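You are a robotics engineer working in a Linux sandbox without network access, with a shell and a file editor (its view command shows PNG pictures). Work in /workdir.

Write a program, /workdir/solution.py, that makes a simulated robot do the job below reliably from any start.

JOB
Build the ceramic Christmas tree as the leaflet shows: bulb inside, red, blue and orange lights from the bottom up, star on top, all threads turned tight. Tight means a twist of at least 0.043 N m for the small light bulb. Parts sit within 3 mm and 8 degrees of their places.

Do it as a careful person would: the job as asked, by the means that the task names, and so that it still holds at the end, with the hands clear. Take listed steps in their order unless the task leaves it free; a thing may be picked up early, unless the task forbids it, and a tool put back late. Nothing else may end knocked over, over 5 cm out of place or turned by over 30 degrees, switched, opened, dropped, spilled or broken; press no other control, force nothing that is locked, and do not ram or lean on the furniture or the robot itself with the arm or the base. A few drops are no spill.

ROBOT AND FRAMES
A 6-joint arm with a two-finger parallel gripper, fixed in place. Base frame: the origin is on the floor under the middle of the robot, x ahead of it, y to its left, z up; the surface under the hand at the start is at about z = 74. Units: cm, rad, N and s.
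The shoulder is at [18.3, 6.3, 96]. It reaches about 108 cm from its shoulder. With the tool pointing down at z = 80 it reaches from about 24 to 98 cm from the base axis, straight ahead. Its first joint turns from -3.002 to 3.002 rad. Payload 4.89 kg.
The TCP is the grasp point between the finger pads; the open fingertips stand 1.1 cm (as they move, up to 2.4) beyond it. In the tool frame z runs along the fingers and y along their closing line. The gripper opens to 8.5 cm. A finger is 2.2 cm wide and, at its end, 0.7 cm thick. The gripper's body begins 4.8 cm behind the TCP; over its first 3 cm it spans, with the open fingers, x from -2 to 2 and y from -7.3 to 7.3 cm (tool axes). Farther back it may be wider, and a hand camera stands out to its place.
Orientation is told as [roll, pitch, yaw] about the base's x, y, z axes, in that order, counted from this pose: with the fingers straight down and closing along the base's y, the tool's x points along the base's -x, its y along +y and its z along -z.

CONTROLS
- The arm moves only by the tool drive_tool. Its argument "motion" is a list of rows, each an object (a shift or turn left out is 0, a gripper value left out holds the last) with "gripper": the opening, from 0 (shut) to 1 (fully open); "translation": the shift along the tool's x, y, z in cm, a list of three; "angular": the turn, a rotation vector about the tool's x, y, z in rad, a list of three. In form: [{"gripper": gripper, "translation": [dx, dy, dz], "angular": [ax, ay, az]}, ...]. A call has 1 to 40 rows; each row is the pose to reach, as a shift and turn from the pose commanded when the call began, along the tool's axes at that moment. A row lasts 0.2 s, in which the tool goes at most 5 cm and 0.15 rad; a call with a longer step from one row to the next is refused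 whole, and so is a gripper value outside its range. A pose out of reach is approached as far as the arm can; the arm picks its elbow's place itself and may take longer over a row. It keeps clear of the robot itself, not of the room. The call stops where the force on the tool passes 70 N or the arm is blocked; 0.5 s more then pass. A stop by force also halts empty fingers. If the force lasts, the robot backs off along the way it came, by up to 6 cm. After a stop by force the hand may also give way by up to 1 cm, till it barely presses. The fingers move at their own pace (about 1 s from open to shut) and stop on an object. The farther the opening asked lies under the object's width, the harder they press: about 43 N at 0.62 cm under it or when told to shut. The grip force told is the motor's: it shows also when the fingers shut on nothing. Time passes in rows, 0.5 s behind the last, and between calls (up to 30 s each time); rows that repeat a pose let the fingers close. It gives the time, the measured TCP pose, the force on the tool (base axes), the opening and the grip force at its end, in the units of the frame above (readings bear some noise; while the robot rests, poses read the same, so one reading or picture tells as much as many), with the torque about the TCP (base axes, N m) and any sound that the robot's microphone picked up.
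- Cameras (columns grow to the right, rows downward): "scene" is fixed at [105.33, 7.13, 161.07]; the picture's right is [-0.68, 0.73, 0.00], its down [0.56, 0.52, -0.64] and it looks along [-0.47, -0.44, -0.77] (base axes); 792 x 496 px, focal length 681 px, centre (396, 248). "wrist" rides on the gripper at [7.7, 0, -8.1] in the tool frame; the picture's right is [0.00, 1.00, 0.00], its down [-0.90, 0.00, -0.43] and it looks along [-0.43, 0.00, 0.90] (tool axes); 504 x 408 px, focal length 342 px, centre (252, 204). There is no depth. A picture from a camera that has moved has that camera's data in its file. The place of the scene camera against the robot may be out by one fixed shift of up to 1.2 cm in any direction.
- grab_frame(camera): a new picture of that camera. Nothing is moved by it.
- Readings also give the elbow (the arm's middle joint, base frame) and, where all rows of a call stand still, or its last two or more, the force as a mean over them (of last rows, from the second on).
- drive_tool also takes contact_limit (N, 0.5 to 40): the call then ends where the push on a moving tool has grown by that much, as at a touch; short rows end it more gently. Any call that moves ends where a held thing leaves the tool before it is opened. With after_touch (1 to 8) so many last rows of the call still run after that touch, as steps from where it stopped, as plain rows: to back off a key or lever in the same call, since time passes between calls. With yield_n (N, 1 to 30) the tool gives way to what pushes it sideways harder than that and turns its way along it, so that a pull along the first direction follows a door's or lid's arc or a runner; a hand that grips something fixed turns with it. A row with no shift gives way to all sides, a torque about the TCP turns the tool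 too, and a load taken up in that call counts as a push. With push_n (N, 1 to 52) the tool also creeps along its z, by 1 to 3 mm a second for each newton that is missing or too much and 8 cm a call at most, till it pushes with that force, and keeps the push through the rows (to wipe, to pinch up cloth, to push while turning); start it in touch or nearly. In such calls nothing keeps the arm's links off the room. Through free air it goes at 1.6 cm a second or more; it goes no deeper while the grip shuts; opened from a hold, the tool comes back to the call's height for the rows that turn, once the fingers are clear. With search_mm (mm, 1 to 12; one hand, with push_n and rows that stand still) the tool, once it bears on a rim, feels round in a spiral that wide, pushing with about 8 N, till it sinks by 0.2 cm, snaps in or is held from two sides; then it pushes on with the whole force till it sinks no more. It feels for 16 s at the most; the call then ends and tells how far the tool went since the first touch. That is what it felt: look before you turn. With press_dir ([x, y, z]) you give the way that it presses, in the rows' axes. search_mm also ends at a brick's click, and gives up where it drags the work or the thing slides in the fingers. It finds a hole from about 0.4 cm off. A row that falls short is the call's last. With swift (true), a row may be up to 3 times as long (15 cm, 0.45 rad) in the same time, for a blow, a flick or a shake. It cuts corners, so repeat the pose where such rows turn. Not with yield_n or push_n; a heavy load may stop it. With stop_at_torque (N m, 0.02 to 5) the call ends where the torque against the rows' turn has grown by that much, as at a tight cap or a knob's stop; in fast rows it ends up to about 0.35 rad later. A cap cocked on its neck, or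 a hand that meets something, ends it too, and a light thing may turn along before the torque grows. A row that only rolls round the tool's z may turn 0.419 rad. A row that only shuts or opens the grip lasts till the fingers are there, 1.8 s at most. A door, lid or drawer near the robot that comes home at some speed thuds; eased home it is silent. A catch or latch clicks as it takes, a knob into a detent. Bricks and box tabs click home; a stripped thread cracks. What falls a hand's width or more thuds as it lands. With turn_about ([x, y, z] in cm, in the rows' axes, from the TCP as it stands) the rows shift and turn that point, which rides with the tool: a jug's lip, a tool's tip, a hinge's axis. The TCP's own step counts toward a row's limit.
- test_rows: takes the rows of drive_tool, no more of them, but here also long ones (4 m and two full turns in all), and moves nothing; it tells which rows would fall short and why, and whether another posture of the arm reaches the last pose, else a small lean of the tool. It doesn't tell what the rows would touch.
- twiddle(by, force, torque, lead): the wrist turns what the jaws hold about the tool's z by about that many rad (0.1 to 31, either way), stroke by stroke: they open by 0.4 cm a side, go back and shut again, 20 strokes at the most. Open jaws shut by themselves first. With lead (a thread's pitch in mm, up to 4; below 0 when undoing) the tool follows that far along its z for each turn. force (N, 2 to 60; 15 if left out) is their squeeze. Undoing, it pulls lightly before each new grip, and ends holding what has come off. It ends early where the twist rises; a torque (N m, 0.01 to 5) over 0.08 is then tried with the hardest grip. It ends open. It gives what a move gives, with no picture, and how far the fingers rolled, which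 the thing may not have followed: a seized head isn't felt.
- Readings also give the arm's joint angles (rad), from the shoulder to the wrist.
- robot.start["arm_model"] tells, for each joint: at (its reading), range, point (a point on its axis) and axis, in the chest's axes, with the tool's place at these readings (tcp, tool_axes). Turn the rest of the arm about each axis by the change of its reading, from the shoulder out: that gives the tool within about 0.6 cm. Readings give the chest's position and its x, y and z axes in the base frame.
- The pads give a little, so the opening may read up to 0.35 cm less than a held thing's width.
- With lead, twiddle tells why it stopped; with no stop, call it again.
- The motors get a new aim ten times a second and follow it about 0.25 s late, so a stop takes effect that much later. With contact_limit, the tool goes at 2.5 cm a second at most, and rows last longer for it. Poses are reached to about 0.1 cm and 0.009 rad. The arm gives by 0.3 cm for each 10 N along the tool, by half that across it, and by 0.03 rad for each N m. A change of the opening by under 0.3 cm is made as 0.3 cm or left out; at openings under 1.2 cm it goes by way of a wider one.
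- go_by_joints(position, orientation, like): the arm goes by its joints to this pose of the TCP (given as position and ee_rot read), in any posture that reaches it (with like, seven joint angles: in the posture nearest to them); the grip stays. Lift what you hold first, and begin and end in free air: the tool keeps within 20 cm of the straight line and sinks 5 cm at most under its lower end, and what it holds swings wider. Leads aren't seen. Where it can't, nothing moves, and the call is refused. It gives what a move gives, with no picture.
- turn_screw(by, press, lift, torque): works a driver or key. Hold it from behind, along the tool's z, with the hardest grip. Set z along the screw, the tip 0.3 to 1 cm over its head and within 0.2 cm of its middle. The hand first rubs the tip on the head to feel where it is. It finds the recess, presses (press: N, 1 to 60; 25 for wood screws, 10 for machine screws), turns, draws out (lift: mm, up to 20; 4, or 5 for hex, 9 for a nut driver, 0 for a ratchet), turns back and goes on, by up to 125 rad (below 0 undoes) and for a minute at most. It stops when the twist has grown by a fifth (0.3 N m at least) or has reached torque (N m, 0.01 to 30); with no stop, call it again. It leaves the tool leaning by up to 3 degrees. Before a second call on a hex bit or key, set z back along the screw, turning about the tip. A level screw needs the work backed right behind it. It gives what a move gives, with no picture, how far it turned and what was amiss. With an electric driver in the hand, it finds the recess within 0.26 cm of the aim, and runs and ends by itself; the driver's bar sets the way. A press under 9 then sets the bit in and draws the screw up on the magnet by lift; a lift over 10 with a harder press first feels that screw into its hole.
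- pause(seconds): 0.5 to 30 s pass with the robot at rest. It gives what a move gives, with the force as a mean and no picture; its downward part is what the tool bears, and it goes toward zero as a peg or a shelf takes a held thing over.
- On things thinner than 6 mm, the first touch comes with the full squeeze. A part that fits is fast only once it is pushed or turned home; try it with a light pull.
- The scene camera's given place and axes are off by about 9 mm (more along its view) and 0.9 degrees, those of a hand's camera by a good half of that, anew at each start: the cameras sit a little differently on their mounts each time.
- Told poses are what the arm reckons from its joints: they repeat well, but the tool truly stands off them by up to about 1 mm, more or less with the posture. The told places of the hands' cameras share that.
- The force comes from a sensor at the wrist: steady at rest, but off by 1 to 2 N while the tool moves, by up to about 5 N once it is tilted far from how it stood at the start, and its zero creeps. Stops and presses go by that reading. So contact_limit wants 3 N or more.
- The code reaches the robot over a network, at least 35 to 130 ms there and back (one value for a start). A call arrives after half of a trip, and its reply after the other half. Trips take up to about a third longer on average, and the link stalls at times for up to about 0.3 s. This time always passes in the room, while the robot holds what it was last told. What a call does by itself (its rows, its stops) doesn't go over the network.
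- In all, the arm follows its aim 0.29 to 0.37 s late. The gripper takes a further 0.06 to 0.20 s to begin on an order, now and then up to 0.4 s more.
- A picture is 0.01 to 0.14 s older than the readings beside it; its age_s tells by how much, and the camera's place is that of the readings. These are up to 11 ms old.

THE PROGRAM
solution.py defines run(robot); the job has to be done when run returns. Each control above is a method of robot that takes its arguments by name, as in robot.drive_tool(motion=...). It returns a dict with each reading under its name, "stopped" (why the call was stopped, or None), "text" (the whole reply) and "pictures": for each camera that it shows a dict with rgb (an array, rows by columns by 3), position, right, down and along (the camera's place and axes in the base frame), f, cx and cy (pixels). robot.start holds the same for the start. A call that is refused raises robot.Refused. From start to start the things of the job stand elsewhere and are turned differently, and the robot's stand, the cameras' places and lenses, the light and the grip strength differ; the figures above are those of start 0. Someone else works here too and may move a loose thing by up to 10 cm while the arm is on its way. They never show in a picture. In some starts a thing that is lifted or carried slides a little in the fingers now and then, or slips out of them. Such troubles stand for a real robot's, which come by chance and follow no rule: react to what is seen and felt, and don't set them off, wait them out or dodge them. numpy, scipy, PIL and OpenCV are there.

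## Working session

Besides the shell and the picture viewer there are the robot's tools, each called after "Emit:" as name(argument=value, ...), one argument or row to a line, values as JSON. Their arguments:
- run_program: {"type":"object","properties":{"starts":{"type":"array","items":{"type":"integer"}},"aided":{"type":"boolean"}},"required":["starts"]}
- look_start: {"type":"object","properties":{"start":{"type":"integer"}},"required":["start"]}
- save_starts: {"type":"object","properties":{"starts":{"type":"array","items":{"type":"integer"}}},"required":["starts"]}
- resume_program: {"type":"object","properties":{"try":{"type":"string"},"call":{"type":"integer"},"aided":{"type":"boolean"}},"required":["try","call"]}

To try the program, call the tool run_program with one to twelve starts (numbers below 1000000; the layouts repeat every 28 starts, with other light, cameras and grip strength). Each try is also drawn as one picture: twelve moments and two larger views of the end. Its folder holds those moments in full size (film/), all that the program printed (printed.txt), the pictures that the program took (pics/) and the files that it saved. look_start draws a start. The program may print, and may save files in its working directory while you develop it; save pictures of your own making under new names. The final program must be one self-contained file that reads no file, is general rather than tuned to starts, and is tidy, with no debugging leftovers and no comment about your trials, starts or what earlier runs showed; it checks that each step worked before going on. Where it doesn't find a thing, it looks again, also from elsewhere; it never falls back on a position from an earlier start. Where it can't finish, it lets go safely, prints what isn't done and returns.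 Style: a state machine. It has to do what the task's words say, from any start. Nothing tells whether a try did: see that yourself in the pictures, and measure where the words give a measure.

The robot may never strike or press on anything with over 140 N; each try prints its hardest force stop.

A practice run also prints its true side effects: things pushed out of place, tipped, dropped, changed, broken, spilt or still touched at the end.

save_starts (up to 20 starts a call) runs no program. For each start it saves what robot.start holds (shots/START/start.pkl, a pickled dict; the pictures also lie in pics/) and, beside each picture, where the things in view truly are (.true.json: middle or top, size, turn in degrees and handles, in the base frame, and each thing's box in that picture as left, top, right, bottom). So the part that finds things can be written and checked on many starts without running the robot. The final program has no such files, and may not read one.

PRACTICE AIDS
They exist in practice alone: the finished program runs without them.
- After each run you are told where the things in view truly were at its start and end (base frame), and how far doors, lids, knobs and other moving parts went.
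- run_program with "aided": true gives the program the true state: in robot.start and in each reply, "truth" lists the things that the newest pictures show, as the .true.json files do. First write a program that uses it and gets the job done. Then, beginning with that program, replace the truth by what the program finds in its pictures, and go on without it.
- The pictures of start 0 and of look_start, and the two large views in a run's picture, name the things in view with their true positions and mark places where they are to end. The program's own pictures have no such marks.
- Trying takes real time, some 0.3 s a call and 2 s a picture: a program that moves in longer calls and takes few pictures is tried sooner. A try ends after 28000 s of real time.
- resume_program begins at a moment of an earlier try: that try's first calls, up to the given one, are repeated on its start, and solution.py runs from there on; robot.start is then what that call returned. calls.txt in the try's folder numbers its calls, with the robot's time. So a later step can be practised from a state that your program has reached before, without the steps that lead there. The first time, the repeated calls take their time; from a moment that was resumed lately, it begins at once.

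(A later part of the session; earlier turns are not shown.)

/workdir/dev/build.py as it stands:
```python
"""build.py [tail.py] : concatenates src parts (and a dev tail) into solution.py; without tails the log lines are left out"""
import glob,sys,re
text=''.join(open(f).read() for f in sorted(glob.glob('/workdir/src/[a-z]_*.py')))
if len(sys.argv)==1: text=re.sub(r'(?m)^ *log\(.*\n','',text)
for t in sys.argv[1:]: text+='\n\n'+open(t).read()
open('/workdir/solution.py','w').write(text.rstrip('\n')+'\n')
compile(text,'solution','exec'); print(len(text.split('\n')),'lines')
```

Emit:
run_program(
  starts=[130,114,161,124,137,27,16,4],
  aided=true,
)

```text
start 130: the program ran to its end; ended at 133 s after 55 calls; force stops 0; side effects: none; picture: runs/043_start130/film.png
truly, at the start (base frame, cm): ceramic tree foot middle [70.5, -51.7, 76.8], turned 177.0 degrees; ceramic tree middle [92.6, -53.9, 83.9], turned 88.0 degrees; red peg light middle [38.0, -68.6, 75.9], turned 71.0 degrees; red peg light middle [61.6, -38.3, 75.9], turned -25.0 degrees; red peg light middle [50.3, -69.3, 75.9], turned 109.0 degrees; red peg light middle [69.1, -61.8, 75.9], turned -155.0 degrees; blue peg light middle [39.9, -76.9, 75.9], turned 156.0 degrees; blue peg light middle [60.9, -34.5, 75.9], turned 102.0 degrees; blue peg light middle [71.3, -71.4, 75.9], turned 56.0 degrees; blue peg light middle [55.8, -35.6, 75.9], turned -96.0 degrees; orange peg light middle [41.7, -70.6, 75.9], turned 154.0 degrees; orange peg light middle [60.4, -65.6, 75.9], turned 172.0 degrees; orange peg light middle [58.7, -43.9, 75.9], turned 55.0 degrees; orange peg light middle [50.3, -32.4, 75.9], turned 111.0 degrees; tree star middle [45.0, -63.1, 78.1], turned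 171.0 degrees; small light bulb middle [26.7, -48.9, 75.1], turned -83.0 degrees
truly, at the end (base frame, cm): ceramic tree foot middle [70.5, -51.7, 76.8], turned 177.0 degrees; ceramic tree middle [92.6, -53.9, 83.9], turned 88.0 degrees; red peg light middle [38.0, -68.6, 75.9], turned 71.0 degrees; red peg light middle [50.3, -69.3, 75.9], turned 109.0 degrees; red peg light middle [69.1, -61.8, 75.9], turned -155.0 degrees; blue peg light middle [39.9, -76.9, 75.9], turned 156.0 degrees; blue peg light middle [71.3, -71.4, 75.9], turned 56.0 degrees; orange peg light middle [41.7, -70.6, 75.9], turned 154.0 degrees; orange peg light middle [60.4, -65.6, 75.9], turned 172.0 degrees; tree star middle [45.0, -63.1, 78.1], turned 171.0 degrees; small light bulb middle [26.7, -48.9, 75.1], turned -83.0 degrees; star holder middle [45.0, -63.1, 75.0], turned 171.0 degrees; peg light holder middle [41.5, -48.5, 75.0], turned 180.0 degrees; tree leaflet middle [81.4, -85.5, 87.3], turned -175.0 degrees; bulb holder middle [36.5, -63.0, 75.0], turned 180.0 degrees
overviews 13 size [ 71. 129.] untraced [2. 1.] loose 14 missing [] clock 133.0
['[48] calibrated 168 median 0.10 doubt 0.022 [-0.29  0.37  0.34] 74.01723528443085']
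[54] The tree is built.
cpu 15 calls 54

start 114: the program ran to its end; ended at 116 s after 56 calls; force stops 0; side effects: none; picture: runs/043_start114/film.png
truly, at the start (base frame, cm): ceramic tree foot middle [67.4, -51.9, 76.8], turned 24.0 degrees; ceramic tree middle [94.4, -48.7, 83.9], turned 167.0 degrees; red peg light middle [55.8, -36.0, 75.9], turned -8.0 degrees; red peg light middle [63.6, -34.9, 75.9], turned 44.0 degrees; red peg light middle [47.0, -51.0, 76.7], turned -146.0 degrees; red peg light middle [36.3, -29.9, 75.9], turned -142.0 degrees; blue peg light middle [29.4, -57.0, 75.9], turned -166.0 degrees; blue peg light middle [56.8, -65.1, 75.9], turned -16.0 degrees; blue peg light middle [80.6, -47.5, 75.9], turned 61.0 degrees; blue peg light middle [28.1, -45.9, 75.9], turned 169.0 degrees; orange peg light middle [44.9, -60.5, 75.9], turned 113.0 degrees; orange peg light middle [25.3, -40.0, 75.9], turned -27.0 degrees; orange peg light middle [30.0, -27.3, 75.9], turned 107.0 degrees; orange peg light middle [61.9, -27.2, 75.9], turned -148.0 degrees; tree star middle [51.2, -60.1, 78.1], turned -176.0 degrees; small light bulb middle [47.4, -29.4, 75.1], turned 145.0 degrees
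truly, at the end (base frame, cm): ceramic tree foot middle [67.4, -51.9, 76.8], turned 24.0 degrees; ceramic tree middle [94.4, -48.7, 83.9], turned 167.0 degrees; red peg light middle [63.6, -34.9, 75.9], turned 44.0 degrees; blue peg light middle [29.4, -57.0, 75.9], turned -166.0 degrees; blue peg light middle [80.6, -47.5, 75.9], turned 61.0 degrees; blue peg light middle [28.1, -45.9, 75.9], turned 169.0 degrees; orange peg light middle [44.9, -60.5, 75.9], turned 113.0 degrees; orange peg light middle [30.0, -27.3, 75.9], turned 107.0 degrees; small light bulb middle [47.4, -29.4, 75.1], turned 145.0 degrees; tree leaflet middle [69.7, -79.9, 87.3], turned 176.0 degrees; peg light holder middle [41.5, -43.5, 75.0], turned 180.0 degrees; bulb holder middle [36.5, -58.0, 75.0], turned 180.0 degrees
overviews 14 size [ 69. 128.] untraced [2. 1.] loose 14 missing [] clock 115.6
['[49] calibrated 166 median 0.11 doubt 0.025 [ 0.18 -0.09 -0.86] 73.94838744886253']
[55] The tree is built.
cpu 15 calls 55

start 161: the program ran to its end; ended at 144 s after 63 calls; force stops 0; side effects: none; picture: runs/043_start161/film.png
truly, at the start (base frame, cm): ceramic tree foot middle [60.8, -53.6, 76.8], turned -82.0 degrees; ceramic tree middle [90.5, -48.9, 83.9], turned -175.0 degrees; red peg light middle [40.4, -28.7, 75.9], turned -6.0 degrees; red peg light middle [37.8, -32.1, 75.9], turned 46.0 degrees; red peg light middle [54.9, -34.2, 75.9], turned 63.0 degrees; red peg light middle [33.5, -27.4, 75.9], turned -56.0 degrees; blue peg light middle [71.4, -29.9, 75.9], turned -6.0 degrees; blue peg light middle [62.6, -42.3, 75.9], turned -34.0 degrees; blue peg light middle [48.6, -76.3, 75.9], turned 115.0 degrees; blue peg light middle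 [72.3, -40.6, 75.9], turned -8.0 degrees; orange peg light middle [22.8, -47.0, 75.9], turned -102.0 degrees; orange peg light middle [54.6, -41.6, 75.9], turned -175.0 degrees; orange peg light middle [75.8, -51.1, 75.9], turned 116.0 degrees; orange peg light middle [61.2, -36.3, 75.9], turned 21.0 degrees; tree star middle [46.2, -56.8, 78.1], turned -175.0 degrees; small light bulb middle [48.8, -30.7, 75.1], turned 148.0 degrees
truly, at the end (base frame, cm): ceramic tree foot middle [60.8, -53.6, 76.8], turned -82.0 degrees; ceramic tree middle [90.5, -48.9, 83.9], turned -175.0 degrees; red peg light middle [40.4, -28.7, 75.9], turned -6.0 degrees; red peg light middle [37.8, -32.1, 75.9], turned 46.0 degrees; red peg light middle [54.9, -34.2, 75.9], turned 63.0 degrees; red peg light middle [33.5, -27.4, 75.9], turned -56.0 degrees; blue peg light middle [71.4, -29.9, 75.9], turned -6.0 degrees; blue peg light middle [62.6, -42.3, 75.9], turned -34.0 degrees; blue peg light middle [48.6, -76.3, 75.9], turned 115.0 degrees; blue peg light middle [72.3, -40.6, 75.9], turned -8.0 degrees; orange peg light middle [22.8, -47.0, 75.9], turned -102.0 degrees; orange peg light middle [54.6, -41.6, 75.9], turned -175.0 degrees; orange peg light middle [75.8, -51.1, 75.9], turned 116.0 degrees; orange peg light middle [61.2, -36.3, 75.9], turned 21.0 degrees; tree star middle [46.2, -56.8, 78.1], turned -175.0 degrees; small light bulb middle [48.8, -30.7, 75.1], turned 148.0 degrees
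overviews 15 size [ 73. 132.] untraced [0. 3.] loose 14 missing [] clock 144.2
['[56] calibrated 168 median 0.12 doubt 0.022 [ 0.18 -0.24 -0.03] 73.98658923349802']
[62] The tree is built.
cpu 15 calls 62

start 124: the program ran to its end; ended at 123 s after 57 calls; force stops 0; side effects: none; picture: runs/043_start124/film.png
truly, at the start (base frame, cm): ceramic tree foot middle [82.7, -6.3, 76.8], turned -62.0 degrees; ceramic tree middle [66.2, 20.7, 83.9], turned 11.0 degrees; red peg light middle [92.5, -24.2, 75.9], turned -175.0 degrees; red peg light middle [88.9, -23.1, 75.9], turned -98.0 degrees; red peg light middle [54.8, -23.8, 75.9], turned 176.0 degrees; red peg light middle [74.5, 5.9, 75.9], turned -31.0 degrees; blue peg light middle [57.8, -15.5, 75.9], turned 49.0 degrees; blue peg light middle [88.7, -32.4, 75.9], turned 118.0 degrees; blue peg light middle [69.7, -4.4, 75.9], turned 125.0 degrees; blue peg light middle [61.8, 4.9, 75.9], turned 96.0 degrees; orange peg light middle [51.9, -35.8, 75.9], turned 75.0 degrees; orange peg light middle [66.8, -8.2, 75.9], turned 117.0 degrees; orange peg light middle [52.5, -27.2, 75.9], turned -128.0 degrees; orange peg light middle [60.7, -4.6, 75.9], turned -164.0 degrees; tree star middle [82.1, -21.4, 78.1], turned -87.0 degrees; small light bulb middle [75.5, -46.8, 75.1], turned -118.0 degrees
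truly, at the end (base frame, cm): ceramic tree foot middle [82.7, -6.3, 76.8], turned -62.0 degrees; ceramic tree middle [66.2, 20.7, 83.9], turned 11.0 degrees; red peg light middle [92.5, -24.2, 75.9], turned -175.0 degrees; red peg light middle [88.9, -23.1, 75.9], turned -98.0 degrees; red peg light middle [54.8, -23.8, 75.9], turned 176.0 degrees; red peg light middle [74.5, 5.9, 75.9], turned -31.0 degrees; blue peg light middle [57.8, -15.5, 75.9], turned 49.0 degrees; blue peg light middle [88.7, -32.4, 75.9], turned 118.0 degrees; blue peg light middle [69.7, -4.4, 75.9], turned 125.0 degrees; blue peg light middle [61.8, 4.9, 75.9], turned 96.0 degrees; orange peg light middle [51.9, -35.8, 75.9], turned 75.0 degrees; orange peg light middle [66.8, -8.2, 75.9], turned 117.0 degrees; orange peg light middle [52.5, -27.2, 75.9], turned -128.0 degrees; orange peg light middle [60.7, -4.6, 75.9], turned -164.0 degrees; tree star middle [82.1, -21.4, 78.1], turned -87.0 degrees; small light bulb middle [75.5, -46.8, 75.1], turned -118.0 degrees
overviews 15 size [ 70. 128.] untraced [2. 1.] loose 14 missing [] clock 122.7
['[50] calibrated 168 median 0.11 doubt 0.023 [-0.25  0.02 -0.18] 74.05145587481923']
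[56] The tree is built.
cpu 16 calls 56

start 137: the program ran to its end; ended at 129 s after 57 calls; force stops 0; side effects: none; picture: runs/043_start137/film.png
truly, at the start (base frame, cm): ceramic tree foot middle [58.7, -14.4, 76.8], turned 3.0 degrees; ceramic tree middle [57.8, 13.7, 83.9], turned 112.0 degrees; red peg light middle [57.8, -25.3, 75.9], turned -76.0 degrees; red peg light middle [61.0, -29.2, 75.9], turned 4.0 degrees; red peg light middle [54.9, -32.0, 75.9], turned 179.0 degrees; red peg light middle [47.3, -15.3, 75.9], turned 158.0 degrees; blue peg light middle [38.1, -49.4, 75.9], turned 6.0 degrees; blue peg light middle [39.7, -18.8, 75.9], turned -113.0 degrees; blue peg light middle [69.6, -28.6, 75.9], turned 136.0 degrees; blue peg light middle [75.3, -19.0, 75.9], turned -81.0 degrees; orange peg light middle [75.5, -29.4, 75.9], turned 24.0 degrees; orange peg light middle [36.9, -35.9, 75.9], turned -135.0 degrees; orange peg light middle [52.2, -56.4, 75.9], turned -86.0 degrees; orange peg light middle [68.9, -32.9, 75.9], turned 175.0 degrees; tree star middle [67.0, -39.8, 78.1], turned -95.0 degrees; small light bulb middle [77.0, -47.8, 75.1], turned 65.0 degrees
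truly, at the end (base frame, cm): ceramic tree foot middle [58.7, -14.4, 76.8], turned 3.0 degrees; ceramic tree middle [57.8, 13.7, 83.9], turned 112.0 degrees; red peg light middle [57.8, -25.3, 75.9], turned -76.0 degrees; red peg light middle [61.0, -29.2, 75.9], turned 4.0 degrees; red peg light middle [54.9, -32.0, 75.9], turned 179.0 degrees; red peg light middle [47.3, -15.3, 75.9], turned 158.0 degrees; blue peg light middle [38.1, -49.4, 75.9], turned 6.0 degrees; blue peg light middle [39.7, -18.8, 75.9], turned -113.0 degrees; blue peg light middle [69.6, -28.6, 75.9], turned 136.0 degrees; blue peg light middle [75.3, -19.0, 75.9], turned -81.0 degrees; orange peg light middle [75.5, -29.4, 75.9], turned 24.0 degrees; orange peg light middle [36.9, -35.9, 75.9], turned -135.0 degrees; orange peg light middle [52.2, -56.4, 75.9], turned -86.0 degrees; orange peg light middle [68.9, -32.9, 75.9], turned 175.0 degrees; tree star middle [67.0, -39.8, 78.1], turned -95.0 degrees; small light bulb middle [77.0, -47.8, 75.1], turned 65.0 degrees
overviews 15 size [ 69. 126.] untraced [ 2.  0. -0.  1.] loose 14 missing [] clock 129.4
['[50] calibrated 168 median 0.13 doubt 0.030 [ 0.03 -0.25 -1.22] 73.96117888753761']
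[56] The tree is built.
cpu 18 calls 56

start 27: the program ran to its end; ended at 111 s after 52 calls; force stops 0; side effects: none; picture: runs/043_start27/film.png
truly, at the start (base frame, cm): ceramic tree foot middle [62.6, -56.7, 76.8], turned -177.0 degrees; ceramic tree middle [87.9, -54.3, 83.9], turned -28.0 degrees; red peg light middle [51.5, -60.1, 75.9], turned -1.0 degrees; red peg light middle [40.1, -75.2, 75.9], turned -87.0 degrees; red peg light middle [49.7, -56.7, 75.9], turned 95.0 degrees; red peg light middle [20.0, -50.1, 75.9], turned 117.0 degrees; blue peg light middle [24.6, -64.3, 75.9], turned -32.0 degrees; blue peg light middle [44.0, -39.1, 75.9], turned -20.0 degrees; blue peg light middle [58.7, -46.5, 75.9], turned -178.0 degrees; blue peg light middle [63.9, -43.4, 75.9], turned 133.0 degrees; orange peg light middle [22.9, -75.7, 75.9], turned 20.0 degrees; orange peg light middle [50.8, -51.7, 75.9], turned -127.0 degrees; orange peg light middle [35.0, -44.4, 75.9], turned -55.0 degrees; orange peg light middle [20.6, -58.7, 75.9], turned -85.0 degrees; tree star middle [42.1, -67.7, 78.1], turned 168.0 degrees; small light bulb middle [41.1, -80.3, 75.1], turned 36.0 degrees
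truly, at the end (base frame, cm): ceramic tree foot middle [62.6, -56.7, 76.8], turned -177.0 degrees; ceramic tree middle [87.9, -54.3, 83.9], turned -28.0 degrees; red peg light middle [51.5, -60.1, 75.9], turned -1.0 degrees; red peg light middle [40.1, -75.2, 75.9], turned -87.0 degrees; red peg light middle [49.7, -56.7, 75.9], turned 95.0 degrees; red peg light middle [20.0, -50.1, 75.9], turned 117.0 degrees; blue peg light middle [24.6, -64.3, 75.9], turned -32.0 degrees; blue peg light middle [44.0, -39.1, 75.9], turned -20.0 degrees; blue peg light middle [58.7, -46.5, 75.9], turned -178.0 degrees; blue peg light middle [63.9, -43.4, 75.9], turned 133.0 degrees; orange peg light middle [22.9, -75.7, 75.9], turned 20.0 degrees; orange peg light middle [50.8, -51.7, 75.9], turned -127.0 degrees; orange peg light middle [35.0, -44.4, 75.9], turned -55.0 degrees; orange peg light middle [20.6, -58.7, 75.9], turned -85.0 degrees; tree star middle [42.1, -67.7, 78.1], turned 168.0 degrees; small light bulb middle [41.1, -80.3, 75.1], turned 36.0 degrees
overviews 13 size [ 73. 129.] untraced [1. 4.] loose 14 missing [] clock 111.3
['[45] calibrated 168 median 0.18 doubt 0.024 [-0.27 -0.44  0.86] 73.96142974746648']
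[51] The tree is built.
cpu 14 calls 51

start 16: the program ran to its end; ended at 142 s after 62 calls; force stops 0; side effects: none; picture: runs/043_start16/film.png
truly, at the start (base frame, cm): ceramic tree foot middle [67.3, -58.2, 76.8], turned -144.0 degrees; ceramic tree middle [91.3, -49.8, 83.9], turned -75.0 degrees; red peg light middle [71.0, -37.2, 75.9], turned -41.0 degrees; red peg light middle [29.6, -40.0, 75.9], turned -62.0 degrees; red peg light middle [45.5, -67.3, 75.9], turned 5.0 degrees; red peg light middle [77.4, -45.1, 75.9], turned 26.0 degrees; blue peg light middle [47.9, -72.5, 75.9], turned -62.0 degrees; blue peg light middle [53.5, -39.4, 75.9], turned 25.0 degrees; blue peg light middle [65.1, -43.3, 75.9], turned -174.0 degrees; blue peg light middle [43.0, -62.0, 75.9], turned -150.0 degrees; orange peg light middle [37.5, -31.6, 75.9], turned -9.0 degrees; orange peg light middle [47.9, -33.1, 75.9], turned -3.0 degrees; orange peg light middle [67.7, -72.3, 75.9], turned 169.0 degrees; orange peg light middle [41.0, -36.2, 75.9], turned -53.0 degrees; tree star middle [51.6, -65.0, 78.1], turned -170.0 degrees; small light bulb middle [26.4, -60.6, 75.1], turned -48.0 degrees
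truly, at the end (base frame, cm): ceramic tree foot middle [67.3, -58.2, 76.8], turned -144.0 degrees; ceramic tree middle [91.3, -49.8, 83.9], turned -75.0 degrees; red peg light middle [71.0, -37.2, 75.9], turned -41.0 degrees; red peg light middle [29.6, -40.0, 75.9], turned -62.0 degrees; red peg light middle [45.5, -67.3, 75.9], turned 5.0 degrees; red peg light middle [77.4, -45.1, 75.9], turned 26.0 degrees; blue peg light middle [47.9, -72.5, 75.9], turned -62.0 degrees; blue peg light middle [65.1, -43.3, 75.9], turned -174.0 degrees; blue peg light middle [43.0, -62.0, 75.9], turned -150.0 degrees; orange peg light middle [67.7, -72.3, 75.9], turned 169.0 degrees; tree star middle [51.6, -65.0, 78.1], turned -170.0 degrees; small light bulb middle [26.4, -60.6, 75.1], turned -48.0 degrees; star holder middle [51.6, -65.0, 75.0], turned -170.0 degrees; tree leaflet middle [70.4, -86.3, 87.3], turned 179.0 degrees; peg light holder middle [41.5, -48.5, 75.0], turned 180.0 degrees; bulb holder middle [36.5, -63.0, 75.0], turned 180.0 degrees
overviews 15 size [ 72. 128.] untraced [3. 0.] loose 14 missing [] clock 141.9
['[55] calibrated 166 median 0.10 doubt 0.024 [0.15 0.1  0.88] 73.96626666090198']
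[61] The tree is built.
cpu 15 calls 61

start 4: the program ran to its end; ended at 130 s after 57 calls; force stops 0; side effects: none; picture: runs/043_start4/film.png
truly, at the start (base frame, cm): ceramic tree foot middle [67.8, -63.8, 76.8], turned 87.0 degrees; ceramic tree middle [94.1, -59.1, 83.9], turned 29.0 degrees; red peg light middle [45.7, -39.4, 75.9], turned 71.0 degrees; red peg light middle [48.9, -73.1, 75.9], turned -25.0 degrees; red peg light middle [53.9, -38.9, 75.9], turned -9.0 degrees; red peg light middle [51.9, -64.8, 75.9], turned -162.0 degrees; blue peg light middle [28.4, -78.4, 75.9], turned 12.0 degrees; blue peg light middle [35.3, -87.4, 75.9], turned 70.0 degrees; blue peg light middle [45.4, -70.5, 75.9], turned 138.0 degrees; blue peg light middle [56.5, -72.8, 75.9], turned 86.0 degrees; orange peg light middle [61.2, -50.9, 75.9], turned 68.0 degrees; orange peg light middle [69.7, -46.2, 75.9], turned -1.0 degrees; orange peg light middle [57.5, -37.2, 75.9], turned 77.0 degrees; orange peg light middle [30.7, -62.8, 75.9], turned 10.0 degrees; tree star middle [39.9, -67.8, 78.1], turned 180.0 degrees; small light bulb middle [52.5, -49.5, 75.1], turned -100.0 degrees
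truly, at the end (base frame, cm): ceramic tree foot middle [67.8, -63.8, 76.8], turned 87.0 degrees; ceramic tree middle [94.1, -59.1, 83.9], turned 29.0 degrees; red peg light middle [48.9, -73.1, 75.9], turned -25.0 degrees; red peg light middle [51.9, -64.8, 75.9], turned -162.0 degrees; blue peg light middle [28.4, -78.4, 75.9], turned 12.0 degrees; blue peg light middle [35.3, -87.4, 75.9], turned 70.0 degrees; blue peg light middle [45.4, -70.5, 75.9], turned 138.0 degrees; blue peg light middle [56.5, -72.8, 75.9], turned 86.0 degrees; orange peg light middle [30.7, -62.8, 75.9], turned 10.0 degrees; tree star middle [39.9, -67.8, 78.1], turned 180.0 degrees; tree leaflet middle [60.4, -87.7, 87.3], turned -175.0 degrees; star holder middle [39.9, -67.8, 75.0], turned 180.0 degrees; peg light holder middle [36.5, -53.5, 75.0], turned 180.0 degrees; bulb holder middle [31.5, -68.0, 75.0], turned 180.0 degrees
overviews 14 size [ 74. 128.] untraced [0. 5.] loose 14 missing [] clock 130.3
['[50] calibrated 168 median 0.14 doubt 0.025 [ 0.22 -0.02 -0.33] 74.02829521948952']
[56] The tree is built.
cpu 15 calls 56
```

```bash
cd /workdir; python dev/build.py /workdir/dev/rec.py; cp -r src tmp/src_044
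```

```text
2643 lines
```

Emit:
run_program(
  starts=[206],
  aided=true,
)

```text
start 206: the program ran to its end; ended at 1153 s after 531 calls; force stops 0; side effects: none; picture: runs/044_start206/film.png
truly, at the start (base frame, cm): ceramic tree foot middle [64.4, -59.1, 76.8], turned -86.0 degrees; ceramic tree middle [88.1, -56.3, 83.9], turned -3.0 degrees; red peg light middle [20.4, -38.3, 75.9], turned -147.0 degrees; red peg light middle [19.1, -57.3, 75.9], turned -27.0 degrees; red peg light middle [25.4, -78.6, 75.9], turned 34.0 degrees; red peg light middle [53.2, -52.6, 75.9], turned 122.0 degrees; blue peg light middle [42.1, -54.3, 76.7], turned 127.0 degrees; blue peg light middle [41.5, -90.4, 75.9], turned -140.0 degrees; blue peg light middle [15.2, -51.5, 75.9], turned -134.0 degrees; blue peg light middle [49.5, -53.8, 75.9], turned 17.0 degrees; orange peg light middle [17.2, -63.1, 75.9], turned -100.0 degrees; orange peg light middle [59.4, -45.4, 75.9], turned 93.0 degrees; orange peg light middle [20.9, -62.1, 75.9], turned -39.0 degrees; orange peg light middle [51.9, -45.8, 75.9], turned -96.0 degrees; tree star middle [38.9, -68.6, 78.1], turned -155.0 degrees; small light bulb middle [29.3, -84.4, 75.1], turned 80.0 degrees
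truly, at the end (base frame, cm): ceramic tree foot middle [61.8, -55.0, 76.8], turned -85.0 degrees; ceramic tree middle [61.8, -54.9, 87.5], turned -30.0 degrees; red peg light middle [66.0, -47.8, 81.9], turned -133.0 degrees; red peg light middle [57.6, -62.1, 81.9], turned 122.0 degrees; red peg light middle [54.6, -50.8, 81.9], turned 94.0 degrees; red peg light middle [68.9, -59.1, 81.9], turned -52.0 degrees; blue peg light middle [60.9, -61.2, 86.9], turned -93.0 degrees; blue peg light middle [55.6, -54.1, 86.9], turned -81.0 degrees; blue peg light middle [62.6, -48.7, 86.9], turned -131.0 degrees; blue peg light middle [68.0, -55.8, 86.9], turned -138.0 degrees; orange peg light middle [66.0, -53.9, 91.5], turned -176.0 degrees; orange peg light middle [62.9, -59.1, 91.5], turned -105.0 degrees; orange peg light middle [60.7, -50.6, 91.5], turned -25.0 degrees; orange peg light middle [57.5, -56.1, 91.5], turned -26.0 degrees; tree star middle [61.7, -54.9, 99.6], turned -31.0 degrees; star holder middle [38.9, -68.6, 75.0], turned -155.0 degrees
[531] The tree is built.
cpu 84 calls 531
```

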